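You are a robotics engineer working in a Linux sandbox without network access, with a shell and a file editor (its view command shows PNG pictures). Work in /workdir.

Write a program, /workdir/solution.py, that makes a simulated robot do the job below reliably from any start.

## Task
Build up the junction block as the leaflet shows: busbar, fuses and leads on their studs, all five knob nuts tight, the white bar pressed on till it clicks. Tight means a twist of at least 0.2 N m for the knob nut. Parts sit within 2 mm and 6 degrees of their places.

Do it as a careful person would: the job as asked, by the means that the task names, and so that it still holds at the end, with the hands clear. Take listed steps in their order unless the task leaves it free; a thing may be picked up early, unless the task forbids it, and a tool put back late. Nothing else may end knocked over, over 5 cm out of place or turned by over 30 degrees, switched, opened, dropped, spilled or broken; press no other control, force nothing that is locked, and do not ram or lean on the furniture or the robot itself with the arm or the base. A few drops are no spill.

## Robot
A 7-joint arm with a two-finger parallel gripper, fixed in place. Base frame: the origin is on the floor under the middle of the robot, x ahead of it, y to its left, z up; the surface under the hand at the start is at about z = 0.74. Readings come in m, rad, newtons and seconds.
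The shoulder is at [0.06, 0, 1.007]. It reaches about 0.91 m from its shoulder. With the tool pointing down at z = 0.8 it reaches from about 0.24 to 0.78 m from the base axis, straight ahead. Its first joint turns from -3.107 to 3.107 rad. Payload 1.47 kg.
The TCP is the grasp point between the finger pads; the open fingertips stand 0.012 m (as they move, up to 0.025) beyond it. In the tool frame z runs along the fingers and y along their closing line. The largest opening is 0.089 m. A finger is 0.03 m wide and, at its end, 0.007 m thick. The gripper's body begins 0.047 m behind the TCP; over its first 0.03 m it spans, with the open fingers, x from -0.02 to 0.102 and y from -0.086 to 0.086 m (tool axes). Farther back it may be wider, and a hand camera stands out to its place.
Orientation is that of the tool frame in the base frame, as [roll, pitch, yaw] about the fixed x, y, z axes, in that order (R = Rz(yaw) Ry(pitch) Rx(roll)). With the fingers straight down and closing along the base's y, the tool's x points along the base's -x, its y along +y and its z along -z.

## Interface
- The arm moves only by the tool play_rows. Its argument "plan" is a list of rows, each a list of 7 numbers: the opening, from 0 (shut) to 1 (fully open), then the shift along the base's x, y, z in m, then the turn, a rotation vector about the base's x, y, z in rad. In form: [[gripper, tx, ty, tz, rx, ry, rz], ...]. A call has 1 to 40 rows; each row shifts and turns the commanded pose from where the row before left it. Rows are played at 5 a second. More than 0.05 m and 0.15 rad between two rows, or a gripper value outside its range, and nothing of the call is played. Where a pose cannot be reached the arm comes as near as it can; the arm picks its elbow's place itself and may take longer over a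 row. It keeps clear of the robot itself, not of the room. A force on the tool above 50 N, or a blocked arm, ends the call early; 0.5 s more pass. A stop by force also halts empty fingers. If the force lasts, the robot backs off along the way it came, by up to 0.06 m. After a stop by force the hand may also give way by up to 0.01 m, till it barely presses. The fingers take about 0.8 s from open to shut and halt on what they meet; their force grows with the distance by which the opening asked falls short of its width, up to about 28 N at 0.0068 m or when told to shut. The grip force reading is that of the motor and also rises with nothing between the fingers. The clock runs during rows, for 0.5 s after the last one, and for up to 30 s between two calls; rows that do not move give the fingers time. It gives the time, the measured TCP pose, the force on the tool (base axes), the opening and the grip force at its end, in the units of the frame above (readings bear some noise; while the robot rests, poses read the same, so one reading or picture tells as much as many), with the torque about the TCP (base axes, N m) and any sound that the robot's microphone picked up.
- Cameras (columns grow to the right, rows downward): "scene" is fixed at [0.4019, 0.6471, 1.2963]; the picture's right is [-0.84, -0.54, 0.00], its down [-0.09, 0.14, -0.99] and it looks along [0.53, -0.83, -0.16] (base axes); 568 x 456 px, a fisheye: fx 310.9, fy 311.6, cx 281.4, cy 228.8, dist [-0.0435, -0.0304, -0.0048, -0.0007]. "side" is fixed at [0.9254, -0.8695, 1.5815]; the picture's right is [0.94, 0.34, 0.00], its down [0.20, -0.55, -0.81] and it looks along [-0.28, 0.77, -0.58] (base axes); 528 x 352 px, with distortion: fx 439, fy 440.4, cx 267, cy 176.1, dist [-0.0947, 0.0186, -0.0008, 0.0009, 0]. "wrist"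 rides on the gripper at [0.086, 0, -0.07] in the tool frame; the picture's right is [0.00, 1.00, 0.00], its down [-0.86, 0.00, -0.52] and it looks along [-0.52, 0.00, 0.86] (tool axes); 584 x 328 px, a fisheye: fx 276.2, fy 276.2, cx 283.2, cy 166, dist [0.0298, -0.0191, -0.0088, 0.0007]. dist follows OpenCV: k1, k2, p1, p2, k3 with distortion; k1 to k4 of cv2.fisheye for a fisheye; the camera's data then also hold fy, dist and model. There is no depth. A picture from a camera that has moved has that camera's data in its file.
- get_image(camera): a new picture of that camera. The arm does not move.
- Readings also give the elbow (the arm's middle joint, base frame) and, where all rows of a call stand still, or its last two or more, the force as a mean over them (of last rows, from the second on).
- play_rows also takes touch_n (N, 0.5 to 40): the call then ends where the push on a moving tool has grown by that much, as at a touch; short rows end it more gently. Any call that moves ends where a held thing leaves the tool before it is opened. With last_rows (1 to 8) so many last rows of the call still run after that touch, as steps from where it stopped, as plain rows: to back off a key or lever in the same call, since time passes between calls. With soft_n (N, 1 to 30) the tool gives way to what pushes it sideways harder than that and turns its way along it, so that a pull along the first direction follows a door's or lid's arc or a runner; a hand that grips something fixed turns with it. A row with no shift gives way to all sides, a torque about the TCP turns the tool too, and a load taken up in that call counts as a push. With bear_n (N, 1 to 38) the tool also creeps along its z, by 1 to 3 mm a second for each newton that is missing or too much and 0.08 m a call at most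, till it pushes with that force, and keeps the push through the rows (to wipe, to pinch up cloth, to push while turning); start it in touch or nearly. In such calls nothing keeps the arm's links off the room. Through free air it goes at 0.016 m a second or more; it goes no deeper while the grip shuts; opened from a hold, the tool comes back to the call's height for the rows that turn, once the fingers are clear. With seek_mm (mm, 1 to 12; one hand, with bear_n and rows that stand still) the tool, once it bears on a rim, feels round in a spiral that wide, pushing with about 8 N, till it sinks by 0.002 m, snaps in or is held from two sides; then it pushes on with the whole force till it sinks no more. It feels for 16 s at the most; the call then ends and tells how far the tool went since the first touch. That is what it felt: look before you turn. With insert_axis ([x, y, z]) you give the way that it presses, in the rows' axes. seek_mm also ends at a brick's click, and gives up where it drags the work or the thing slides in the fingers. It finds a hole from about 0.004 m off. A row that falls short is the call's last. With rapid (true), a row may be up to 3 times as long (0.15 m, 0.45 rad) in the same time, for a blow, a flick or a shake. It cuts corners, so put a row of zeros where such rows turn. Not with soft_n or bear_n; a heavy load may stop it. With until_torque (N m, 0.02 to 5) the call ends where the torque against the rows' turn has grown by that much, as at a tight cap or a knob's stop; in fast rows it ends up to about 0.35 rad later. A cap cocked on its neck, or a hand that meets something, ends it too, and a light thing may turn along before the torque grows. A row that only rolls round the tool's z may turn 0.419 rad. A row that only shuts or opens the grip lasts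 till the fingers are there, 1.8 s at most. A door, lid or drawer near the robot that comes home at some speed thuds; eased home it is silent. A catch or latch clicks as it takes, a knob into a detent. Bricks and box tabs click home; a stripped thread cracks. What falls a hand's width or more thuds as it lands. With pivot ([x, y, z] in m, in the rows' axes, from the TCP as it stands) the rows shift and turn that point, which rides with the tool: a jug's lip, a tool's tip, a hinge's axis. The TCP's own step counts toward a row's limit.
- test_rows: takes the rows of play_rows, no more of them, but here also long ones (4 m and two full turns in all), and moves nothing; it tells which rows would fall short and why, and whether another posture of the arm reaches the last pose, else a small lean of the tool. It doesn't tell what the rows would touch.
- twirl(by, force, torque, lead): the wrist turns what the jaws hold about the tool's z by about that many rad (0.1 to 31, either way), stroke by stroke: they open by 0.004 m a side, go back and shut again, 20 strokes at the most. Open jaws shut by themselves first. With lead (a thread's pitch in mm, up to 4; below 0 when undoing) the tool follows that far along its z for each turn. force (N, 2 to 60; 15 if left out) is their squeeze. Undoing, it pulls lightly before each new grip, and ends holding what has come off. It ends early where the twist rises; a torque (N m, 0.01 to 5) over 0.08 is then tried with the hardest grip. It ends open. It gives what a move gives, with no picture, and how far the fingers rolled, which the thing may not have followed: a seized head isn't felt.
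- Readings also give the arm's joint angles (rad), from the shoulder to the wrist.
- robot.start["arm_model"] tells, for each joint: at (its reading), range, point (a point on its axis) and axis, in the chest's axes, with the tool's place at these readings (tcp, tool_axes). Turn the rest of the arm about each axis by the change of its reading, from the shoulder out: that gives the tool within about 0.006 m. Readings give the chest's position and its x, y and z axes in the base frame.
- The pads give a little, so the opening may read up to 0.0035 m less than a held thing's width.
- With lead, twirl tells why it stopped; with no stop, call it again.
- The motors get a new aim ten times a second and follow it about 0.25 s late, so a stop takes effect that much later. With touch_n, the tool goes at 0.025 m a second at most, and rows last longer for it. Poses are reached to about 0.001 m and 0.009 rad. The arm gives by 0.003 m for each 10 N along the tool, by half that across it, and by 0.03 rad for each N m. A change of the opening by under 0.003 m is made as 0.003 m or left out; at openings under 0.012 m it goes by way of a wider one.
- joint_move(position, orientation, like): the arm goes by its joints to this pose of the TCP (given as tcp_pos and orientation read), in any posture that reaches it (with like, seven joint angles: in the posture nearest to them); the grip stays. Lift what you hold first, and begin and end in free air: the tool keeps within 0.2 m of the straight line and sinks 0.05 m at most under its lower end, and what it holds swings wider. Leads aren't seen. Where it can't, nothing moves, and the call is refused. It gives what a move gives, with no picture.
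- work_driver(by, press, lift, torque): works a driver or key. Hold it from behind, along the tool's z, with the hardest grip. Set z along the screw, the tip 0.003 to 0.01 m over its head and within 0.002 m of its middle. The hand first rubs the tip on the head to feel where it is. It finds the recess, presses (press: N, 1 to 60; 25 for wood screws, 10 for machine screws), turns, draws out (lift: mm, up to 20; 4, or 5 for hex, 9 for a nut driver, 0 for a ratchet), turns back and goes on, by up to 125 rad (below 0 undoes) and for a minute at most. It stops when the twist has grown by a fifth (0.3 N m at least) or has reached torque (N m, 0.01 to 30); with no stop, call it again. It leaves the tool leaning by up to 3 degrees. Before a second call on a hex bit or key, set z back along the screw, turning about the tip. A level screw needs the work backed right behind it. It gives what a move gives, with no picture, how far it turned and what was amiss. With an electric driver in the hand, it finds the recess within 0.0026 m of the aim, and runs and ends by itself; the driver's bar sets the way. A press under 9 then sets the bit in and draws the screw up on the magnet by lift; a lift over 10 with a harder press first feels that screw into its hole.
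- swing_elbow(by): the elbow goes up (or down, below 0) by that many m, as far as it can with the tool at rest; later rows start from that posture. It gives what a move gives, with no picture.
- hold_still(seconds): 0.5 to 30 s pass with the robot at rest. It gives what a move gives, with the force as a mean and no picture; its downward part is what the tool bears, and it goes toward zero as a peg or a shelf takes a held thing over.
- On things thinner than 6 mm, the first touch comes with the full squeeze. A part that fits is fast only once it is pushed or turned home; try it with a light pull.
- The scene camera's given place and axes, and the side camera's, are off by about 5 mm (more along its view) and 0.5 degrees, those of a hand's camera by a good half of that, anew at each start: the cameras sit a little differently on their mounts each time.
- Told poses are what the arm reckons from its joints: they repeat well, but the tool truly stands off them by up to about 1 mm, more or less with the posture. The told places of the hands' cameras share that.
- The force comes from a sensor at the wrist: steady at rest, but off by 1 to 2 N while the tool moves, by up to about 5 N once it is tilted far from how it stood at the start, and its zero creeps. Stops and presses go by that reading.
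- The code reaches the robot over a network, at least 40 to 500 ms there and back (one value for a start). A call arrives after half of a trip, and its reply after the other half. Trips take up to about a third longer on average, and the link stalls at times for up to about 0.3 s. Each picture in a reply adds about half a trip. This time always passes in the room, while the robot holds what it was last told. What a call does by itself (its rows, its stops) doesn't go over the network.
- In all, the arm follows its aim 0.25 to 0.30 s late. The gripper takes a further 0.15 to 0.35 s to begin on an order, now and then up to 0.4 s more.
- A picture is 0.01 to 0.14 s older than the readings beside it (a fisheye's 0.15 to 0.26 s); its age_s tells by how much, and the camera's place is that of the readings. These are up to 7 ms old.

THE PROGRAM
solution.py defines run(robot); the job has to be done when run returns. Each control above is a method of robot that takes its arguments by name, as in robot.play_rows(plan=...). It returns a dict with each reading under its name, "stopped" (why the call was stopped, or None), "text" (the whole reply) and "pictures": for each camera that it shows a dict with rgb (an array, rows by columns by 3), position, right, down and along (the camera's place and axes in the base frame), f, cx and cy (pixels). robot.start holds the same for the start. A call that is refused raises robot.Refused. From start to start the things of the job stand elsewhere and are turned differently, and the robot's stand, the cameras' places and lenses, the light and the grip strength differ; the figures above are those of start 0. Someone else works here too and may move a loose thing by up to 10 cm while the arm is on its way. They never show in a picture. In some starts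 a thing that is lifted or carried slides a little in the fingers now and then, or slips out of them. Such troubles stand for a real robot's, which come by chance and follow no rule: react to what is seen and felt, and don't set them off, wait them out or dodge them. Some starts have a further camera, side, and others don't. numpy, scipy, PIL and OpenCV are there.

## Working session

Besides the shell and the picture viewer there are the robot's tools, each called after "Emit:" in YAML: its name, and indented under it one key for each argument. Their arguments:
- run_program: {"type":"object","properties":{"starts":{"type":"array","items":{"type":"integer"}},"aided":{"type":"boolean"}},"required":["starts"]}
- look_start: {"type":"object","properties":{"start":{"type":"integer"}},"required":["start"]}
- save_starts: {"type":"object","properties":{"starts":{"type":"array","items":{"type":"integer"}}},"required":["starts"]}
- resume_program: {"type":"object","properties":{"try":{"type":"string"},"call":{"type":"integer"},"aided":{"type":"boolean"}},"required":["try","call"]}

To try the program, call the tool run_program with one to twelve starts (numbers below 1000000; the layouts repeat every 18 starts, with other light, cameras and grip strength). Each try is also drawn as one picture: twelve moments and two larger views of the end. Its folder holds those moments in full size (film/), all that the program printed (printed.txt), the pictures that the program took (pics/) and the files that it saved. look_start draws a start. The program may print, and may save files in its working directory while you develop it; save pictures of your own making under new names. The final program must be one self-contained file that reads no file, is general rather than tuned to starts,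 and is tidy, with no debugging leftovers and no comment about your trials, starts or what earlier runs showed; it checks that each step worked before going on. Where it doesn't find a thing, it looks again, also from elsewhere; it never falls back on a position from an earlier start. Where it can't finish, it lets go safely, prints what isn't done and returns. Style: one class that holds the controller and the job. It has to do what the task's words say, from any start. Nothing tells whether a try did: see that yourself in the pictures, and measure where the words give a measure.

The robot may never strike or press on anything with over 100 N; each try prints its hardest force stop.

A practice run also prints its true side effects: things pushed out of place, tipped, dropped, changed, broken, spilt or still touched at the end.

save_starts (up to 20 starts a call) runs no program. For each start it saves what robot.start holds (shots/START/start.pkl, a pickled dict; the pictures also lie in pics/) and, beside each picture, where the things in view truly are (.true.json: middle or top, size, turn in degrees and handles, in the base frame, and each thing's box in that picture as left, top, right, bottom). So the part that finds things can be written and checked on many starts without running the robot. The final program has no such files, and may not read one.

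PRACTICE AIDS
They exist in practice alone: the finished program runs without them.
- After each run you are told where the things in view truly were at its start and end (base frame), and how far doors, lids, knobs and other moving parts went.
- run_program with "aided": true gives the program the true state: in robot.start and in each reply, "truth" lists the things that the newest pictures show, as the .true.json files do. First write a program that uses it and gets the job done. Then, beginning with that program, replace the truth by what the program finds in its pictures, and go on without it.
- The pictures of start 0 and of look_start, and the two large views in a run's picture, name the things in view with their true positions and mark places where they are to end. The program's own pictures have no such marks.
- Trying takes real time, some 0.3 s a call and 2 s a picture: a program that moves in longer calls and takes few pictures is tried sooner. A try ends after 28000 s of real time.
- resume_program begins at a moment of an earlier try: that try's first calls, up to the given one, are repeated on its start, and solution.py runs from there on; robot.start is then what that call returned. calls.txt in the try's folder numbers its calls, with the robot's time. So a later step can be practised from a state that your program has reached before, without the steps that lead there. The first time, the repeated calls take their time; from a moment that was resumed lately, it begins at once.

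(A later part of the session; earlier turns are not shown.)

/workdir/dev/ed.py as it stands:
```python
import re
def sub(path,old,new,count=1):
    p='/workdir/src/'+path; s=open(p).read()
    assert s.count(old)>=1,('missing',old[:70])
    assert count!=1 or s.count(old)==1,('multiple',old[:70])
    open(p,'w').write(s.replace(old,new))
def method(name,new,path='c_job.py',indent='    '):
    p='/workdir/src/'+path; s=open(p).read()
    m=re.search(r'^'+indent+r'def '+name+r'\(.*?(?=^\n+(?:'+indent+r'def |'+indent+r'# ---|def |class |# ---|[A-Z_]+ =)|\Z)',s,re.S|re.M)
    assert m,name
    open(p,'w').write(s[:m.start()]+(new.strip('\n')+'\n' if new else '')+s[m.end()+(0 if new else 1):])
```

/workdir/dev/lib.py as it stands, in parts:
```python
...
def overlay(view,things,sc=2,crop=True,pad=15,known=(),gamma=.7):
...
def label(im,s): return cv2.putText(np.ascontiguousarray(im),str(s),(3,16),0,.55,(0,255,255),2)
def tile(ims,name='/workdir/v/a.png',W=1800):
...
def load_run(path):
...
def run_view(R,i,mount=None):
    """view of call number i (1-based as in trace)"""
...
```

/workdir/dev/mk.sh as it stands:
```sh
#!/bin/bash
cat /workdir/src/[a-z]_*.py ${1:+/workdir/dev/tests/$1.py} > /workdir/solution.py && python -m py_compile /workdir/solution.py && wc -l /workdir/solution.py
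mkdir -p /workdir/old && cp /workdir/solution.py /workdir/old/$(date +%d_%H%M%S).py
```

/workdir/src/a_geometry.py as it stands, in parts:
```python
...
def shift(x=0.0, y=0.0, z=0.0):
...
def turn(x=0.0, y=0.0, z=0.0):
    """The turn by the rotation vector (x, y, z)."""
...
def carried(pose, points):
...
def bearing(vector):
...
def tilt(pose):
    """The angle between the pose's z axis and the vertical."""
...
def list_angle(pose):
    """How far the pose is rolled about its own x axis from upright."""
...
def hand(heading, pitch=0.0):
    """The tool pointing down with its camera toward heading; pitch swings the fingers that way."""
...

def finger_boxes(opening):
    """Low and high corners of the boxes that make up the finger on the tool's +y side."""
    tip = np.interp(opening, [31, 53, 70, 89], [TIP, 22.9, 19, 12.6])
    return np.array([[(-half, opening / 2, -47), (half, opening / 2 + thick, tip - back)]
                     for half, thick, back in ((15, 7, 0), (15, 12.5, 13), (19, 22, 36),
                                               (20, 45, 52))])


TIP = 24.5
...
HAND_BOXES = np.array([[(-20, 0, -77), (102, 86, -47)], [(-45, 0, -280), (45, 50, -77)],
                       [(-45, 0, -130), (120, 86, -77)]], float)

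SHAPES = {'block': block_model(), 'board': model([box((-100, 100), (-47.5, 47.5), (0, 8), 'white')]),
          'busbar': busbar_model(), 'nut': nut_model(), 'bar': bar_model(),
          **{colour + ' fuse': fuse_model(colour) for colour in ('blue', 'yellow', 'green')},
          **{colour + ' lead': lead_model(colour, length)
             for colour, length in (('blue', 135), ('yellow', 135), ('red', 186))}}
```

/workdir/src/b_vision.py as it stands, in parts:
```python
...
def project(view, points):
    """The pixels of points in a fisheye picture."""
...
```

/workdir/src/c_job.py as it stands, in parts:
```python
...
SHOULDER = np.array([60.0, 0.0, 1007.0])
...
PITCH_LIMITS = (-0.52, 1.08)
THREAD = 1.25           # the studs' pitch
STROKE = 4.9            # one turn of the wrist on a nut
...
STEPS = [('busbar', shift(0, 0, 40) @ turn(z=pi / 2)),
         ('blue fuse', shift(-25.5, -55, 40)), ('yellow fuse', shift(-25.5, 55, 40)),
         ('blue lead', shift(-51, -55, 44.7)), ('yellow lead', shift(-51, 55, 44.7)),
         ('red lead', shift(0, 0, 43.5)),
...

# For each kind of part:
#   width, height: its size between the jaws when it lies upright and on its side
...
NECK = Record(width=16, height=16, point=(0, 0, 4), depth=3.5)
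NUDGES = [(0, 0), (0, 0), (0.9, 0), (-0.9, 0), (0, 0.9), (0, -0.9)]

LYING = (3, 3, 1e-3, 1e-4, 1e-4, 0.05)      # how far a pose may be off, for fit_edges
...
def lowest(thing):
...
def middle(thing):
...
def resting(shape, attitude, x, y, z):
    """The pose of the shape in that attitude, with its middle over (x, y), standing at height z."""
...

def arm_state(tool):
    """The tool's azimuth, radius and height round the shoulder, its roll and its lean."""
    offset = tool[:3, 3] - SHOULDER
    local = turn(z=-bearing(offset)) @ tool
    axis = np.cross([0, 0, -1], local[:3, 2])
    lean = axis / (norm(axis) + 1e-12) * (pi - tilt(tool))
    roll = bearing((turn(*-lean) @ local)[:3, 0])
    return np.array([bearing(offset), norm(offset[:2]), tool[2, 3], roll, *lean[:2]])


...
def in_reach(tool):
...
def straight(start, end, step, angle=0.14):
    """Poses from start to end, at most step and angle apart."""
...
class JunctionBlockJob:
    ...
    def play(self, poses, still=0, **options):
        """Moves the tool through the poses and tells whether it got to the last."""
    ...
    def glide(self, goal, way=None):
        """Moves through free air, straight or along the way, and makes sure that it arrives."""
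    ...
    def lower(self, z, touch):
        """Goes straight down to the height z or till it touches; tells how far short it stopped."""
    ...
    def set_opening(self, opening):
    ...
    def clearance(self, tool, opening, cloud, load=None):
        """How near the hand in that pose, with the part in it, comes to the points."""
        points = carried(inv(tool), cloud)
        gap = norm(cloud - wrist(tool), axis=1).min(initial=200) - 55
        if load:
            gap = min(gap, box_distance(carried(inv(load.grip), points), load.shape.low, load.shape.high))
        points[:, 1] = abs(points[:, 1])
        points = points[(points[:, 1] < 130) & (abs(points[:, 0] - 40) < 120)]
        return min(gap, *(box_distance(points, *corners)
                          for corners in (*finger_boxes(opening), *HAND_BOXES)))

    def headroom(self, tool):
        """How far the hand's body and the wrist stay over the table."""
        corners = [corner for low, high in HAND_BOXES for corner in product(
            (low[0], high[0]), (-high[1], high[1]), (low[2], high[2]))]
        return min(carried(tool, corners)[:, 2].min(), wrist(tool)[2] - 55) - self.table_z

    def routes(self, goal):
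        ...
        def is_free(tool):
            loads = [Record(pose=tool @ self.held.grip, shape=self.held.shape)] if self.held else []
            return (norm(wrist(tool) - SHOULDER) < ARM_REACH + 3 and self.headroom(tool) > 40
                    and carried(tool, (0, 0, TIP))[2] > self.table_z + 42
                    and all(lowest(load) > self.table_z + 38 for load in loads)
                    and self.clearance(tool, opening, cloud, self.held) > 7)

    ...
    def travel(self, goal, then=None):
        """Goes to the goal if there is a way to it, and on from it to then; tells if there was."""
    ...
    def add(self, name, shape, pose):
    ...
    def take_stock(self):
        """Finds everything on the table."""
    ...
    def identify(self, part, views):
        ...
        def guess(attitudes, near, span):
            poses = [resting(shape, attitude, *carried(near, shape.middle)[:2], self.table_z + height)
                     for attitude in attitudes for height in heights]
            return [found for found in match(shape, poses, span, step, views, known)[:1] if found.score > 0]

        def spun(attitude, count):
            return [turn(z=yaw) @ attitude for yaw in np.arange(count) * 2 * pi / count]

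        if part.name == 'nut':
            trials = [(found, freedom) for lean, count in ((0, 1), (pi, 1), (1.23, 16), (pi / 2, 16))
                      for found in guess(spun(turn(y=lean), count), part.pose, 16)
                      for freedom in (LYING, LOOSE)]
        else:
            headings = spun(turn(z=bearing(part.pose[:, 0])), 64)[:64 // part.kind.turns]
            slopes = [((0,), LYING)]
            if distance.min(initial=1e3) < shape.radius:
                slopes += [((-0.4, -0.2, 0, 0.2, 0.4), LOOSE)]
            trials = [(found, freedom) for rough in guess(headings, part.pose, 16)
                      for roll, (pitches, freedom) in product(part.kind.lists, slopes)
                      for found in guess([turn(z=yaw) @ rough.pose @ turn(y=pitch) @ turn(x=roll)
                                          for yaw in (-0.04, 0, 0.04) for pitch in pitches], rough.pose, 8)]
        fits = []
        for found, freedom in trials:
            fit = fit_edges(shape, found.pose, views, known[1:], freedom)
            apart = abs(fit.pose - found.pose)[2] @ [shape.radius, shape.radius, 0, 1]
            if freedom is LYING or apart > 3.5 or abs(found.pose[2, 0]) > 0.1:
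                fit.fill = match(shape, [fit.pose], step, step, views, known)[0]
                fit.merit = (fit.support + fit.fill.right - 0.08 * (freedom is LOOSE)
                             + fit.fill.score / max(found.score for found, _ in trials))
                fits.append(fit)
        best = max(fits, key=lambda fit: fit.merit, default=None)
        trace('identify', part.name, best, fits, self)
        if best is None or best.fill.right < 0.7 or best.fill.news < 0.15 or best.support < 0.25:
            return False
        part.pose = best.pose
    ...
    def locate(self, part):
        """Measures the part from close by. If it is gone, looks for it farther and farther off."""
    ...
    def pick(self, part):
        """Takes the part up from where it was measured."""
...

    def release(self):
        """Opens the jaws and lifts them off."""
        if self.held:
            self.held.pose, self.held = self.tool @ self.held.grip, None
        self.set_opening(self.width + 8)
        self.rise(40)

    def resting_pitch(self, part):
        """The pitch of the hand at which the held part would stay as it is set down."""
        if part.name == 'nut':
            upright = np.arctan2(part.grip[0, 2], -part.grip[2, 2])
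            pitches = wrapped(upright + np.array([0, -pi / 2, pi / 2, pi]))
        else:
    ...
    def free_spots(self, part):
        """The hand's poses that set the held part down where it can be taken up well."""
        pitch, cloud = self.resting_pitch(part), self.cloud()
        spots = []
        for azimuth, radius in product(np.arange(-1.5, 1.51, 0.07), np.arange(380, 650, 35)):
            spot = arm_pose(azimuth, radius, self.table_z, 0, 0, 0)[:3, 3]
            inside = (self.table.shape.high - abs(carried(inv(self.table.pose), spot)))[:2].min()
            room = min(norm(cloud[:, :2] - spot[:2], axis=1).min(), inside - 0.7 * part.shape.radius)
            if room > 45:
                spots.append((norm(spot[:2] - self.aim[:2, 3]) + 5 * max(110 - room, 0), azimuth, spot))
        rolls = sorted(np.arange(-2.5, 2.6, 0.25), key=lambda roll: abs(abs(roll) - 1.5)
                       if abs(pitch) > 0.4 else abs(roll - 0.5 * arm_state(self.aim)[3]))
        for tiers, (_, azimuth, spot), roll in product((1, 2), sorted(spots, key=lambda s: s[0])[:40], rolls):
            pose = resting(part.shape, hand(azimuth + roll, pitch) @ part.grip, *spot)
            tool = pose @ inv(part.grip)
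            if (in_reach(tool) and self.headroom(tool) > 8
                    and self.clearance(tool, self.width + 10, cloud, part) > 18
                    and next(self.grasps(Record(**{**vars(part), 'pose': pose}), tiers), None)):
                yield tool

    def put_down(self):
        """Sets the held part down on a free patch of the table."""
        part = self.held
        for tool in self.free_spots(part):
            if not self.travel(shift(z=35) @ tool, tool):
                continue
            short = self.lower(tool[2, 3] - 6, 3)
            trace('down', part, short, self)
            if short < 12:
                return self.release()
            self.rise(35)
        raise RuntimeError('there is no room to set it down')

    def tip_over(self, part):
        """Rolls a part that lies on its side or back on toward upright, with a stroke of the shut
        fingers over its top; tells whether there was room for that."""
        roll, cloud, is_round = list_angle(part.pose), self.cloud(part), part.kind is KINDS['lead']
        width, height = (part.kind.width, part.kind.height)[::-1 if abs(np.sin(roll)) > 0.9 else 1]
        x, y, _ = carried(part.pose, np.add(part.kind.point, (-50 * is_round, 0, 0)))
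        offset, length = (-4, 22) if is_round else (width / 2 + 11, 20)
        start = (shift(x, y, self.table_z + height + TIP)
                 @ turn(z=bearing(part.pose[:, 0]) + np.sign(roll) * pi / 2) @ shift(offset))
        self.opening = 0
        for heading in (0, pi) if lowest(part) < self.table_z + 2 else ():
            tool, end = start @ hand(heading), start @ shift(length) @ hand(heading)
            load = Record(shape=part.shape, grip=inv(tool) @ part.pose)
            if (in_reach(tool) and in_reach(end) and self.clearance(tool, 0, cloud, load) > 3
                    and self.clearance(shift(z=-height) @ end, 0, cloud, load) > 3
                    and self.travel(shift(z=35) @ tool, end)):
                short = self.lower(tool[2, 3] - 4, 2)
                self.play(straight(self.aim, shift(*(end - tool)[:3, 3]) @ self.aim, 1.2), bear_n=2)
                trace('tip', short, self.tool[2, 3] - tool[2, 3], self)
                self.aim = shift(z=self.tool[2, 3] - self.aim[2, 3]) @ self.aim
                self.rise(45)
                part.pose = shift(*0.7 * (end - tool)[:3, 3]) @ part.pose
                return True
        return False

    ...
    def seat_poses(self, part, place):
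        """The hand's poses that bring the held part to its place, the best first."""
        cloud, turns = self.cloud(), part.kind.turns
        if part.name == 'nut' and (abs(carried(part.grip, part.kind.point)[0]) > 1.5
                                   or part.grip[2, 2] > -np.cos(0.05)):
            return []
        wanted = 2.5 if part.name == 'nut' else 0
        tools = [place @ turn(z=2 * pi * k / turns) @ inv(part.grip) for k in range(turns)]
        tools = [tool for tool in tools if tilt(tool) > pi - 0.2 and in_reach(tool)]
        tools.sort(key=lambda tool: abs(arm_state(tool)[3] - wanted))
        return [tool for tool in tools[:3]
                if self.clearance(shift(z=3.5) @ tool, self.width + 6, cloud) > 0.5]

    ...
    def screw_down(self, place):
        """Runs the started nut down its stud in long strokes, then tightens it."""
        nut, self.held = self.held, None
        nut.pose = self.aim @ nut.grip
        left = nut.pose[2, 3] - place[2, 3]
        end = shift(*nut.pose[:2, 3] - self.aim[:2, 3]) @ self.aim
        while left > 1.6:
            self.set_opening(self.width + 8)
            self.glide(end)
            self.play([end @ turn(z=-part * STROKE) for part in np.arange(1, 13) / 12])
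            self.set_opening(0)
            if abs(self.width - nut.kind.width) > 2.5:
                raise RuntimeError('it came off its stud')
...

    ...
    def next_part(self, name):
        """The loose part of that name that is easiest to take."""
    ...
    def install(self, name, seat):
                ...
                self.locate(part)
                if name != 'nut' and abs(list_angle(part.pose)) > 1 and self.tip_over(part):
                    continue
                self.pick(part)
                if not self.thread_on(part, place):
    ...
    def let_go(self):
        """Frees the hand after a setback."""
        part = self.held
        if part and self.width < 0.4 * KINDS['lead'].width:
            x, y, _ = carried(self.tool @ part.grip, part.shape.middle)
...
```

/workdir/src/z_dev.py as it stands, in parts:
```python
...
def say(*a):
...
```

```bash
cd /workdir && cat > /tmp/e2.py <<'E'
import sys; sys.path.insert(0,'/workdir/dev')
from ed import *
s=open('/workdir/src/a_geometry.py').read()
a=s.index('def finger_boxes'); b=s.index("SHAPES = {")
s=s[:a]+'''TIP = 24.5      # how far the shut fingers stand out beyond the TCP
FULL_OPENING = 88.8


def tip_length(opening):
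    return np.interp(opening, [31, 53, 70, 89], [TIP, 22.5, 18.7, 12.6])


def finger_boxes(opening):
    """Low and high corners of the boxes that make up the finger on the tool's +y side."""
    return np.array([[(-half, opening / 2, -47), (half, opening / 2 + thick, tip_length(opening) - back)]
                     for half, thick, back in ((15, 7, 0), (15, 12.5, 13), (19, 22, 36), (20, 45, 52))])


def body_boxes(opening):
    """The same for the rest of the hand, with its camera."""
    half = 58 + 0.32 * opening
    return np.array([[(-20, 0, -77), (102, half, -47)], [(-45, 0, -130), (120, half, -77)],
                     [(-45, 0, -280), (45, 50, -130)]])


'''+s[b:]
open('/workdir/src/a_geometry.py','w').write(s)
sub('c_job.py','(*finger_boxes(opening), *HAND_BOXES)','(*finger_boxes(opening), *body_boxes(opening))')
sub('c_job.py','def headroom(self, tool):','def headroom(self, tool, opening):')
sub('c_job.py','for low, high in HAND_BOXES','for low, high in body_boxes(opening)')
sub('c_job.py','self.headroom(tool) > 40','self.headroom(tool, opening) > 30')
sub('c_job.py','THREAD = 1.25 ','LEAN_LIMIT = 0.92       # sideways, with the fingertips on the table\nTHREAD = 1.25 ')
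s=open('/workdir/src/c_job.py').read()
a=s.index('# For each kind of part:'); b=s.index('NUDGES = ')
s=s[:a]+'''# Holds on the parts: the width in the jaws, the point that is gripped and how far the fingertips
# pass it. The second group is for parts that lie on their side or back.
HOLDS = {name: Record(width=width, point=point, depth=depth) for name, width, point, depth in [
    ('busbar', 20, (0, 0, 1.5), 4), ('fuse', 19, (0, 0, 6.8), 1.8), ('lead', 13, (-44, 0, 6.3), 4.8),
    ('nut', 26.6, (0, 0, 20.5), 4.5), ('bar', 16, (0, 0, 7), 4),
    ('nut neck', 16, (0, 0, 4), 3.5), ('fuse tabs', 68, (0, 0, 3.5), 3), ('lead ring', 2.4, (4, 0, 1.2), -2),
    ('fuse side', 13.6, (0, 0, 6.8), 1.8), ('bar side', 14, (0, 0, 7), -3)]}

# For each kind of part:
#   others: further places along the part to grip it by
#   turns: the number of its turns onto itself about the vertical
#   lists: the rolls about its length at which it can lie
#   hover: how far over its place it hangs clear of the studs
#   rest: how far over its place it may come to rest once it is on them
KINDS = {
    'busbar': Record(others=(-25, 25), turns=2, lists=(0,), hover=21, rest=5.5),
    'fuse': Record(others=(-8, 8), turns=2, lists=(0, pi / 2, -pi / 2, pi), hover=20, rest=5.5),
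    'lead': Record(others=(12, -25, -55), turns=1, lists=(0, 2.11, -2.11), hover=22, rest=4.5),
    'nut': Record(turns=24, hover=16, rest=12),
    'bar': Record(others=(-65, -35, 35, 65), turns=2, lists=(0, pi / 2), hover=18, rest=8),
}
PITCHES = (0, 0.3, -0.3, 0.55, 0.8, 1.0)
'''+s[b:]
s=s.replace('''def arm_state(tool):''','''def ways_to_grip(part):
    """Lists of ways to take the part as it lies. Those of the first list bring it on, to its place or
    toward upright. The others, ever more awkward, serve to move it to where one of those can be had."""
    def ways(hold, headings, pitches=PITCHES, asides=(0,), alongs=(0,), skews=(0,)):
        return [Record(hold=HOLDS[hold], heading=heading, pitch=pitch, aside=aside, along=along, skew=skew)
                for heading, pitch, aside, along, skew in product(headings, pitches, asides, alongs, skews)]

    name, pose, all_round = part.name.split()[-1], part.pose, np.arange(24) * pi / 12
    if name != 'nut':
        roll, headings = list_angle(pose), bearing(pose[:, 0]) + np.array([0, pi])
        hold = name + ' side' if name in ('fuse', 'bar') and 1 < abs(roll) < 2 else name
        rest = ways(hold, headings, alongs=(0, *part.kind.others), skews=(0, -0.3, 0.3, -0.6, 0.6, -0.9, 0.9))
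        if abs(roll) < 1 or name == 'bar':
            best = ways(hold, headings[:part.kind.turns], (0,))
        elif name == 'lead':
            best = ways('lead ring', headings, (0,))
        else:
            best = ways('fuse tabs', headings[:1 + (abs(roll) > 2)] - np.sign(roll) * pi / 2, (-0.25,), (-6,))
    elif tilt(pose) < 0.6:
        best, rest = ways('nut', all_round, (0,)), ways('nut', all_round, asides=(0, -7, 7))
    elif tilt(pose) > 2.3:
        best, rest = (ways('nut neck', all_round, pitches, (-4, -9)) for pitches in (PITCH_LIMITS[:1], PITCHES))
    else:
        headings = bearing(pose[:, 2]) + np.array([0, pi])
        best = ways('nut', headings[:1], [max(PITCH_LIMITS[1] - 0.05 - tilt(pose), PITCH_LIMITS[0])])
        rest = ways('nut', headings, skews=(0, -0.4, 0.4))
    return [best] + [[way for way in rest if (abs(way.pitch) > 0.6) + 2 * np.ceil(abs(way.skew) / 0.7) == rank]
                     for rank in range(6)]


def arm_state(tool):''')
open('/workdir/src/c_job.py','w').write(s)
method('grasps','''
    def grasp(self, part, way, cloud):
        """The hand's pose and opening for taking the part in that way, or None if it cannot be had."""
        hold, tip = way.hold, tip_length(way.hold.width)
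        point = carried(part.pose, np.add(hold.point, (way.along, 0, 0)))
        square = (shift(*point) @ hand(way.heading, way.pitch)
                  @ shift(12 * max(np.sin(way.pitch), 0) - way.aside, 0, hold.depth - tip))
        floor = lowest(part) + 1.3
        if part.name == 'busbar':
            floor -= 4 if floor > self.table_z + 16 else 0.8
        square = shift(z=max(floor - carried(square, [(-15, 0, tip), (15, 0, tip)])[:, 2].min(), 0)) @ square
        tool = shift(*point) @ turn(z=way.skew) @ shift(*-point) @ square
        if not in_reach(tool) or any(norm((tool - miss) * [30, 30, 30, 1]) < 15 for miss in part.misses):
            return None
        load, skin = Record(shape=part.shape, grip=inv(square) @ part.pose), carried(part.pose, part.shape.skin)
        snug = next((opening for opening in np.arange(hold.width + 6, FULL_OPENING, 3)
                     if self.clearance(tool, opening, skin) > 2.5), None)
        for opening in (min(snug + 6, FULL_OPENING), snug) if snug else ():
            room = self.clearance(tool, opening, cloud, load if way.skew else None)
            if room > 1.2 and self.headroom(tool, opening) > 8:
                cost = (max(6 - room, 0) + 3 * (opening == snug) + 3 * abs(way.pitch) + 10 * abs(way.skew)
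                        + abs(way.along) / 30 + 0.3 * abs(arm_state(tool)[3] - 0.7 * arm_state(self.aim)[3]))
                return Record(tool=tool, grip=load.grip, opening=opening, width=hold.width, cost=cost)
        return None

    def grasps(self, part, lists=None):
        """The grasps on the part that are in reach and clear, the best first."""
        cloud = self.cloud(part)
        cloud = cloud[norm(cloud[:, :2] - middle(part)[:2], axis=1) < 420]
        for ways in ways_to_grip(part)[:lists]:
            yield from sorted(filter(None, (self.grasp(part, way, cloud) for way in ways)),
                              key=lambda grasp: grasp.cost)
''')
method('tip_over','')
sub('c_job.py','''                if name != 'nut' and abs(list_angle(part.pose)) > 1 and self.tip_over(part):
                    continue
''','')
method('release','''
    def release(self):
        """Opens the jaws and draws them off."""
        if self.held:
            self.held.pose, self.held = self.tool @ self.held.grip, None
        if abs(self.aim[2, 1]) > 0.2:
            self.play([shift(z=4 * abs(self.aim[2, 1])) @ self.aim])
        self.set_opening(self.width + 8)
        back = self.aim @ shift(z=-15)
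        goal = shift(z=27) @ back
        self.glide(goal, straight(self.aim, back, 8) + straight(back, goal, 15))
''')
sub('c_job.py','''        if part.name == 'nut':
            upright = np''','''        if part.name == 'nut' or abs(part.grip[1, 0]) > 0.7:
            upright = np''')
s=open('/workdir/src/c_job.py').read()
a=s.index('        rolls = sorted(np.arange(-2.5'); b=s.index('    def put_down')
s=s[:a]+'''        rolls = sorted(np.arange(-2.5, 2.6, 0.25), key=lambda roll: abs(abs(roll) - 1.5)
                       if abs(pitch) > 0.4 else abs(roll - 0.5 * arm_state(self.aim)[3]))
        listing, plans = list_angle(hand(0, pitch) @ part.grip), [(0, 1), (0, 2)]
        if part.name.split()[-1] in ('lead', 'bar') and abs(listing) > 1 and abs(pitch) < 0.1:
            plans.insert(0, (-np.sign(listing) * LEAN_LIMIT, 1))
        for (lean, lists), (_, azimuth, spot), roll in product(plans, sorted(spots, key=lambda s: s[0])[:40], rolls):
            pose = resting(part.shape, hand(azimuth + roll, pitch) @ part.grip @ turn(x=lean), *spot)
            tool = pose @ inv(part.grip)
            if (in_reach(tool) and self.headroom(tool, self.width) > (-8 if lean else 8)
                    and self.clearance(tool, self.width + 10, cloud, part) > 18
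                    and next(self.grasps(Record(**{**vars(part), 'pose': pose}), lists), None)):
                yield tool

'''+s[b:]
open('/workdir/src/c_job.py','w').write(s)
sub('c_job.py',"if not self.travel(shift(z=35) @ tool, tool):\n                continue","if not self.travel(shift(z=40) @ tool, tool):\n                continue")
sub('c_job.py',"if short < 12:","if short < 16:")
sub('c_job.py',"carried(part.grip, part.kind.point)","carried(part.grip, HOLDS['nut'].point)")
sub('c_job.py',"nut.kind.width","HOLDS['nut'].width")
sub('c_job.py',"self.width < 0.4 * KINDS['lead'].width","self.width < 1.2")
sub('c_job.py',"""            if freedom is LYING or apart > 3.5 or abs(found.pose[2, 0]) > 0.1:
""","""            if freedom is LYING or is_propped(fit.pose) and (apart > 3.5 or abs(found.pose[2, 0]) > 0.1):
""")
sub('c_job.py',"""        if part.name == 'nut':
            trials =""","""        def is_propped(pose):
            heights = carried(pose, shape.corners)[:, 2] - self.table_z
            return heights.min() > -2.5 and (part.name == 'nut' or heights.max() > shape.high[2] + 5)

        if part.name == 'nut':
            trials =""")
E
python /tmp/e2.py && cat > dev/tests/tip.py <<'E'


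def upset(J, part, hold, pick_pitch, put_pitch, lean, aside=0, quarter=0):
    """Practice only: lays a part on its side."""
    way = Record(hold=hold, heading=bearing(part.pose[:, 0]) + quarter, pitch=pick_pitch, aside=aside, along=0, skew=0)
    keep = globals()['ways_to_grip']
    globals()['ways_to_grip'] = lambda p: [[way, Record(**{**vars(way), 'heading': way.heading + pi})]]
    try: J.pick(part)
    finally: globals()['ways_to_grip'] = keep
    cloud = J.cloud()
    for tool0 in J.free_spots(part):
        spot = carried(tool0 @ part.grip, part.shape.middle); az = bearing(spot - SHOULDER)
        for roll, s in product(np.arange(-2.5, 2.6, .5), (1, -1)):
            pose = resting(part.shape, hand(az + roll, put_pitch) @ part.grip @ turn(x=s * lean), *spot[:2], J.table_z)
            tool = pose @ inv(part.grip)
            if in_reach(tool) and J.clearance(tool, J.width + 10, cloud, part) > 18 and J.travel(shift(z=55) @ tool, tool):
                say('upset', J.lower(tool[2, 3] - 6, 3)); J.release(); return


def script(J):
    J.take_stock()
    for name in ('blue fuse', 'bar', 'yellow lead'):
        part = J.next_part(name)
        try:
            for k in range(2):
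                J.locate(part)
                if name == 'blue fuse': upset(J, part, HOLDS['fuse tabs'], 0, 1.08, 0, -8, pi / 2)
                elif abs(list_angle(part.pose)) > 1: break
                elif name == 'bar': upset(J, part, Record(width=16, point=(0, 0, 7), depth=-3), 0, 0, 1.05)
                else: upset(J, part, HOLDS['lead'], 0, 0, 1.35)
            for k in range(3):
                J.locate(part)
                if abs(list_angle(part.pose)) < 1: break
                J.pick(part); J.put_down()
        except RuntimeError as e:
            say('ERR', e); J.let_go()
E
dev/mk.sh tip
```

```text
1458 /workdir/solution.py
```

Emit:
run_program:
  starts: [16,6]
  aided: true

```text
start 16: the program ran to its end; ended at 252 s after 137 calls; force stops 0; side effects: none; picture: runs/018_start16/film.png
truly, at the start (base frame, m): copper busbar middle [0.655, 0.175, 0.759], turned -52.0 degrees; yellow strip fuse middle [0.393, 0.177, 0.747], turned 128.0 degrees; blue strip fuse middle [0.333, 0.261, 0.747], turned -179.0 degrees; red battery lead middle [0.19, 0.509, 0.746], turned 141.0 degrees; yellow battery lead middle [0.309, 0.662, 0.746], turned 5.0 degrees; blue battery lead middle [0.152, 0.68, 0.746], turned 150.0 degrees; knob nut middle [0.685, 0.261, 0.754], turned 91.0 degrees; knob nut middle [0.574, 0.027, 0.754], turned 155.0 degrees; knob nut middle [0.578, 0.361, 0.762], turned 121.0 degrees; knob nut middle [0.554, 0.475, 0.754], turned 163.0 degrees; knob nut middle [0.633, 0.404, 0.754], turned 129.0 degrees; white clamp bar middle [0.229, 0.406, 0.747], turned -105.0 degrees
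truly, at the end (base frame, m): copper busbar middle [0.655, 0.175, 0.759], turned -52.0 degrees; yellow strip fuse middle [0.393, 0.177, 0.747], turned 128.0 degrees; blue strip fuse middle [0.336, 0.257, 0.747], turned 165.0 degrees; red battery lead middle [0.19, 0.509, 0.746], turned 141.0 degrees; yellow battery lead middle [0.309, 0.662, 0.746], turned 5.0 degrees; blue battery lead middle [0.152, 0.68, 0.746], turned 150.0 degrees; knob nut middle [0.685, 0.261, 0.754], turned 91.0 degrees; knob nut middle [0.574, 0.027, 0.754], turned 155.0 degrees; knob nut middle [0.578, 0.361, 0.762], turned 121.0 degrees; knob nut middle [0.554, 0.475, 0.754], turned 163.0 degrees; knob nut middle [0.633, 0.404, 0.754], turned 129.0 degrees; white clamp bar middle [0.209, 0.428, 0.747], turned -146.0 degrees; parts bin middle [0.258, 0.979, 0.79], turned -47.0 degrees; leaflet middle [0.673, 0.58, 0.873], turned -51.0 degrees

start 6: the program ran to its end; ended at 383 s after 239 calls; force stops 0; side effects: none; picture: runs/018_start6/film.png
truly, at the start (base frame, m): copper busbar middle [0.546, -0.252, 0.759], turned -96.0 degrees; yellow strip fuse middle [0.354, -0.177, 0.747], turned 79.0 degrees; blue strip fuse middle [0.461, -0.51, 0.747], turned 42.0 degrees; red battery lead middle [0.498, 0.44, 0.746], turned 98.0 degrees; yellow battery lead middle [0.406, 0.155, 0.746], turned 154.0 degrees; blue battery lead middle [0.463, 0.335, 0.746], turned 84.0 degrees; knob nut middle [0.629, -0.16, 0.754], turned -132.0 degrees; knob nut middle [0.653, -0.064, 0.754], turned 130.0 degrees; knob nut middle [0.306, -0.362, 0.754], turned -172.0 degrees; knob nut middle [0.653, -0.26, 0.754], turned 81.0 degrees; knob nut middle [0.368, -0.088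, 0.754], turned -73.0 degrees; white clamp bar middle [0.654, 0.169, 0.747], turned 85.0 degrees; green strip fuse middle [0.4, -0.28, 0.747], turned -90.0 degrees; nut board middle [0.52, -0.249, 0.749], turned -96.0 degrees
truly, at the end (base frame, m): copper busbar middle [0.546, -0.252, 0.759], turned -96.0 degrees; yellow strip fuse middle [0.354, -0.177, 0.747], turned 79.0 degrees; blue strip fuse middle [0.461, -0.479, 0.747], turned 38.0 degrees; red battery lead middle [0.498, 0.44, 0.746], turned 98.0 degrees; yellow battery lead middle [0.517, 0.226, 0.746], turned -153.0 degrees; blue battery lead middle [0.464, 0.337, 0.746], turned 86.0 degrees; knob nut middle [0.629, -0.16, 0.754], turned -132.0 degrees; knob nut middle [0.653, -0.064, 0.754], turned 130.0 degrees; knob nut middle [0.306, -0.362, 0.754], turned -172.0 degrees; knob nut middle [0.653, -0.26, 0.754], turned 81.0 degrees; knob nut middle [0.368, -0.088, 0.754], turned -73.0 degrees; white clamp bar middle [0.652, 0.24, 0.747], turned 82.0 degrees; leaflet middle [0.804, -0.018, 0.873], turned -85.0 degrees; parts bin middle [0.825, 0.56, 0.79], turned -92.0 degrees
```

```bash
cd /workdir && cat runs/018_start*/trace.txt | grep -v "hover\|reference" | sed -E 's/F=\[[^]]*\] Tz=[-0-9.]* //; s/at \[[^]]*\] //' | cut -c1-190
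```

```text
#45 t=81 identify blue fuse yaw 91 tilt 0.0 list -0 sup 0.70 right 0.82 news 0.79 [(0, 2.52), (179, 1.91), (89, 1.73)] TRUE [-0.5 -0.3  0.1] tilt 0
#51 t=96 gripped short 0.0 w=68.1 
upset 8.059301736758584
#64 t=121 identify blue fuse yaw 71 tilt 90.0 list -90 sup 0.58 right 0.77 news 0.59 [(89, 2.35), (90, 1.88), (0, 1.24)] TRUE [-0.5 -0.4 -0.6] tilt 90
#70 t=132 gripped short 0.0 w=68.1 
upset 5.898230664203652
#83 t=156 identify blue fuse yaw -105 tilt 0.0 list 0 sup 0.69 right 0.83 news 0.81 [(0, 2.53), (179, 1.87), (89, 1.83)] TRUE [-1.1  0.   0.1] tilt 0
#89 t=164 identify bar yaw 75 tilt 0.0 list -0 sup 0.55 right 0.91 news 0.86 [(0, 2.46), (89, 2.36)] TRUE [-1.1 -0.1 -0.1] tilt 0
#95 t=173 gripped short 0.0 w=15.9 
upset 12.42517698166921
#109 t=201 identify bar yaw -145 tilt 0.0 list 0 sup 0.71 right 0.95 news 0.92 [(0, 2.7), (90, 2.6)] TRUE [-0.8 -0.3 -0.1] tilt 0
#115 t=210 gripped short 0.0 w=15.9 
upset 12.587357936871172
#129 t=239 identify bar yaw 34 tilt 0.0 list -0 sup 0.68 right 0.95 news 0.91 [(0, 2.64), (89, 2.53)] TRUE [-0.6 -0.6 -0.1] tilt 0
#135 t=248 identify yellow lead yaw 95 tilt 0.0 list 0 sup 0.49 right 0.84 news 0.77 [(0, 2.36), (120, 2.26), (120, 2.23)] TRUE [-1.1  0.7 -0.6] tilt 0
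ERR it cannot be gripped where it lies
cpu 41.039317806 table 740.1 mount [-1.2 0.1 -1.0 | [-0.1 -0.  -0.2]] block [492.6 421.6 740.1 | [-0. -0. 45.]]
#45 t=84 identify blue fuse yaw 133 tilt 0.0 list -0 sup 0.54 right 0.83 news 0.81 [(0, 2.37), (179, 1.9), (90, 1.75)] TRUE [1.7 1.3 0.1] tilt 0
#51 t=92 gripped short 0.0 w=68.0 
upset 4.572270344914045
#64 t=116 identify blue fuse yaw -16 tilt 90.0 list -90 sup 0.42 right 0.78 news 0.60 [(89, 2.2), (89, 1.77), (0, 1.32)] TRUE [ 1.  -0.3 -0.6] tilt 90
#70 t=126 gripped short 0.0 w=68.0 
upset 6.444152663287127
#83 t=145 identify blue fuse yaw -18 tilt 180.0 list -180 sup 0.46 right 0.88 news 0.83 [(179, 2.35), (0, 1.96), (89, 1.79)] TRUE [1.1 0.7 0.1] tilt 180
#89 t=156 gripped short 0.0 w=68.0 
#94 t=168 down short 5.1 w=68.0 [ -0.89 623.97 764.5    1.52   1.08  -0.05]
#102 t=178 identify blue fuse yaw 127 tilt 90.0 list 90 sup 0.35 right 0.74 news 0.57 [(90, 2.21), (89, 1.7), (179, 1.14)] TRUE [ 0.5  1.2 -0.6] tilt 90
#108 t=189 gripped short 0.0 w=68.0 
#113 t=198 down short 9.3 w=68.0 [ -0.89 624.4  762.6    1.52   1.08  -0.06]
#121 t=208 identify blue fuse yaw 129 tilt 0.0 list -0 sup 0.49 right 0.84 news 0.80 [(0, 2.33), (179, 1.93), (90, 1.77)] TRUE [1.4 0.9 0.1] tilt 0
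#127 t=222 identify bar yaw 85 tilt 0.0 list 0 sup 0.73 right 0.96 news 0.95 [(0, 2.71), (90, 2.37)] TRUE [-0.1  1.2 -0.1] tilt 0
ERR it is no longer where it was
#138 t=236 identify yellow lead yaw -116 tilt 0.0 list 0 sup 0.55 right 0.85 news 0.79 [(0, 2.45), (120, 2.26), (119, 2.19)] TRUE [ 0.4  0.4 -0.6] tilt 0
#144 t=246 gripped short 0.0 w=12.8 
upset 39.00988381755769
#154 t=267 !! play_rows  ['heard: thud'] [0.4952, 0.2084, 0.8661] 0.0887
#156 test_rows row 31, 32, 33, 34 (row 31: joint 5, 7 at its end (1 is at the shoulder); short by 0.001 m and 0.122 rad; another posture of the arm reaches the last pose)
#157 test_rows row 16, 17, 18, 19 (row 16: joint 5, 7 at its end (1 is at the shoulder); short by 0.001 m and 0.122 rad; another posture of the arm reaches the last pose)
#158 test_rows row 16, 17, 18, 19 (row 16: joint 5, 7 at its end (1 is at the shoulder); short by 0.001 m and 0.122 rad; another posture of the arm reaches the last pose)
#159 test_rows row 31 (row 31: joint 5, 7 at its end (1 is at the shoulder); short by 0.001 m and 0.14 rad; another posture of the arm reaches the last pose)
#160 test_rows row 32 (row 32: joint 5, 7 at its end (1 is at the shoulder); short by 0.001 m and 0.14 rad; another posture of the arm reaches the last pose)
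#161 test_rows row 32 (row 32: joint 5, 7 at its end (1 is at the shoulder); short by 0.001 m and 0.14 rad; another posture of the arm reaches the last pose)
#164 t=276 identify yellow lead none [] 
#171 t=292 identify yellow lead yaw 98 tilt 120.9 list 121 sup 0.56 right 0.81 news 0.76 [(120, 2.37), (120, 2.13), (0, 2.04)] TRUE [-0.3  3.3 -0.6] tilt 120
#172 test_rows row 19, 20, 21, 22, 23, 24 (row 19: joint 5, 7 at its end (1 is at the shoulder); short by 0.001 m and 0.192 rad; another posture of the arm reaches the last pose)
#173 test_rows row 19, 20, 21, 22, 23, 24, 25 (row 19: joint 5, 7 at its end (1 is at the shoulder); short by 0.001 m and 0.052 rad; another posture of the arm reaches the last pose)
#174 test_rows row 19, 20, 21, 22, 23, 24, 25 (row 19: joint 5, 7 at its end (1 is at the shoulder); short by 0.001 m and 0.052 rad; another posture of the arm reaches the last pose)
#175 test_rows row 19, 20, 21, 22, 23 (row 19: joint 5, 7 at its end (1 is at the shoulder); short by 0.001 m and 0.087 rad; another posture of the arm reaches the last pose)
#176 test_rows row 20, 21, 22, 23, 24 (row 20: joint 5, 7 at its end (1 is at the shoulder); short by 0.001 m and 0.227 rad; another posture of the arm reaches the last pose)
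#177 test_rows row 20, 21, 22, 23, 24 (row 20: joint 5, 7 at its end (1 is at the shoulder); short by 0.001 m and 0.227 rad; another posture of the arm reaches the last pose)
#178 test_rows row 19, 20, 21, 22, 23, 24, 25 (row 19: joint 5, 7 at its end (1 is at the shoulder); short by 0.002 m and 0.314 rad; another posture of the arm reaches the last pose)
#179 test_rows row 19, 20, 21, 22, 23, 24, 25, 26 (row 19: joint 5, 7 at its end (1 is at the shoulder); short by 0.002 m and 0.175 rad; another posture of the arm reaches the last pose)
#180 test_rows row 19, 20, 21, 22, 23, 24, 25, 26 (row 19: joint 5, 7 at its end (1 is at the shoulder); short by 0.002 m and 0.175 rad; another posture of the arm reaches the last pose)
#181 test_rows row 19, 20, 21 (row 19: joint 5, 7 at its end (1 is at the shoulder); short by 0.001 m and 0.244 rad; another posture of the arm reaches the last pose)
#182 test_rows row 19, 20, 21, 22 (row 19: joint 5, 7 at its end (1 is at the shoulder); short by 0.001 m and 0.105 rad; another posture of the arm reaches the last pose)
#183 test_rows row 19, 20, 21, 22 (row 19: joint 5, 7 at its end (1 is at the shoulder); short by 0.001 m and 0.105 rad; another posture of the arm reaches the last pose)
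#184 test_rows row 19, 20, 21, 22, 23, 24, 25, 26, 27 (row 19: joint 5, 7 at its end (1 is at the shoulder); short by 0.002 m and 0.175 rad; another posture of the arm reaches the last pose)
#185 test_rows row 20, 21, 22, 23, 24, 25, 26, 27, 28 (row 20: joint 5, 7 at its end (1 is at the shoulder); short by 0.002 m and 0.314 rad; another posture of the arm reaches the last pose)
#186 test_rows row 20, 21, 22, 23, 24, 25, 26, 27, 28 (row 20: joint 5, 7 at its end (1 is at the shoulder); short by 0.002 m and 0.314 rad; another posture of the arm reaches the last pose)
#187 test_rows row 19, 20 (row 19: joint 5, 7 at its end (1 is at the shoulder); short by 0.001 m and 0.122 rad; another posture of the arm reaches the last pose)
#188 test_rows row 20, 21 (row 20: joint 5, 7 at its end (1 is at the shoulder); short by 0.013 m and 0.122 rad; another posture of the arm reaches the last pose)
#189 test_rows row 20, 21 (row 20: joint 5, 7 at its end (1 is at the shoulder); short by 0.025 m and 0.122 rad; another posture of the arm reaches the last pose)
#190 test_rows row 19, 20, 21, 22, 23, 24, 25, 26, 27, 28 (row 19: joint 5, 7 at its end (1 is at the shoulder); short by 0.002 m and 0.297 rad; another posture of the arm reaches the last p
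#191 test_rows row 19, 20, 21, 22, 23, 24, 25, 26, 27, 28, 29 (row 19: joint 5, 7 at its end (1 is at the shoulder); short by 0.002 m and 0.157 rad; another posture of the arm reaches the la
#192 test_rows row 19, 20, 21, 22, 23, 24, 25, 26, 27, 28, 29 (row 19: joint 5, 7 at its end (1 is at the shoulder); short by 0.002 m and 0.157 rad; another posture of the arm reaches the la
#196 test_rows row 25, 26, 27, 28, 29, 30 (row 25: joint 6, 7 at its end (1 is at the shoulder); short by 0.002 m and 0.279 rad; another posture of the arm reaches the last pose)
#197 test_rows row 25, 26, 27, 28, 29, 30, 31 (row 25: joint 6, 7 at its end (1 is at the shoulder); short by 0.002 m and 0.157 rad; another posture of the arm reaches the last pose)
#198 test_rows row 25, 26, 27, 28, 29, 30, 31 (row 25: joint 6, 7 at its end (1 is at the shoulder); short by 0.003 m and 0.157 rad; another posture of the arm reaches the last pose)
#199 test_rows row 24, 25, 26, 27, 28, 29, 30, 31 (row 24: joint 6, 7 at its end (1 is at the shoulder); short by 0.001 m and 0.14 rad; another posture of the arm reaches the last pose)
#200 test_rows row 25, 26, 27, 28, 29, 30, 31, 32 (row 25: joint 6, 7 at its end (1 is at the shoulder); short by 0.002 m and 0.279 rad; another posture of the arm reaches the last pose)
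#201 test_rows row 25, 26, 27, 28, 29, 30, 31, 32 (row 25: joint 6, 7 at its end (1 is at the shoulder); short by 0.002 m and 0.297 rad; another posture of the arm reaches the last pose)
#202 test_rows row 16, 18, 20, 22, 25, 26, 28 (row 16: joint 6 at its end (1 is at the shoulder); short by 0.002 m and 0.07 rad; another posture of the arm reaches the last pose)
#203 test_rows row 17, 19, 21, 23, 25, 26, 27, 29 (row 17: joint 6 at its end (1 is at the shoulder); short by 0.002 m and 0.122 rad; another posture of the arm reaches the last pose)
#204 test_rows row 16, 18, 20, 22, 24, 25, 27, 29 (row 16: joint 6 at its end (1 is at the shoulder); short by 0.002 m and 0.07 rad; another posture of the arm reaches the last pose)
#207 t=322 identify yellow lead yaw 98 tilt 120.9 list 121 sup 0.56 right 0.82 news 0.77 [(120, 2.36), (118, 2.05), (0, 2.05)] TRUE [ 0.3  0.1 -0.6] tilt 120
#208 test_rows row 19, 20, 21, 22, 23, 24, 25, 26, 27 (row 19: joint 5, 7 at its end (1 is at the shoulder); short by 0.003 m and 0.279 rad; another posture of the arm reaches the last pose)
#209 test_rows row 19, 20, 21, 22, 23, 24, 25, 26, 27 (row 19: joint 5, 7 at its end (1 is at the shoulder); short by 0.003 m and 0.279 rad; another posture of the arm reaches the last pose)
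#210 test_rows row 19, 20, 21, 22, 23, 24, 25, 26, 27, 28 (row 19: joint 5, 7 at its end (1 is at the shoulder); short by 0.002 m and 0.14 rad; another posture of the arm reaches the last po
#216 t=338 gripped short 0.0 w=12.8 
#222 t=358 down short 9.4 w=12.8 [  0.5  471.73 766.3    1.46  -0.1   -0.91]
#231 t=370 identify yellow lead yaw 115 tilt 120.9 list -121 sup 0.51 right 0.79 news 0.68 [(120, 2.31), (0, 2.19), (120, 2.16)] TRUE [-0.7  3.1 -0.6] tilt 120
#237 t=380 gripped short 0.0 w=5.3 
ERR the jaws did not close on it
cpu 61.609076488 table 740.1 mount [-1.4 -0.1 0.9 | [ 0.1 -0.2  0.1]] block [595.3 -0.9 740.1 | [ 0.  0. -0.]]
```

```bash
cd /workdir && python - <<'E'
import sys; sys.path.insert(0,'dev')
from lib import *
R=load_run('018_start6')
S=SHAPES['yellow lead']
ims=[]
for n,tag,name,pose in R['trace']:
    if name=='yellow lead' and n>200:
        idx=[i for i in range(1,n+1) if R['log'][i-1][0]=='get_image'][-(2 if tag=='identify' else 1):]
        for i in idx:
            v=run_view(R,i); c=project(v,carried(pose,(-12,0,3)))
            im=overlay(v,[Record(shape=S,pose=pose)],sc=4,crop=False)[::-1,::-1]; raw=overlay(v,[],sc=4,crop=False)[::-1,::-1]
            x,y=(c*4).astype(int); sl=np.s_[max(y-130,0):y+130,max(x-130,0):x+130]
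            ims.append(label(np.vstack([im[sl],raw[sl]]),f'{i} {tag} {np.degrees(list_angle(pose)):.0f}'))
tile(ims)
for i in range(145,156):
    n,k,r=R['log'][i]
    if 'joint angles' in r: print(i+1,r['joint angles'])
E
```

```text
146 [2.37, 0.07, -1.97, 2.627, 0.126, 0.545, -0.824]
148 [1.473, 1.012, -0.459, 2.51, 0.965, -1.164, 2.063]
149 [1.449, 1.087, -0.429, 2.461, 0.976, -1.18, 2.089]
150 [1.45, 1.075, -0.433, 2.47, 0.974, -1.18, 2.084]
151 [1.45, 1.075, -0.431, 2.47, 0.974, -1.18, 2.084]
152 [1.489, 0.951, -0.433, 2.557, 0.997, -1.183, 2.033]
154 [0.239, 0.675, 0.342, 1.417, 2.902, -1.089, -0.979]
```

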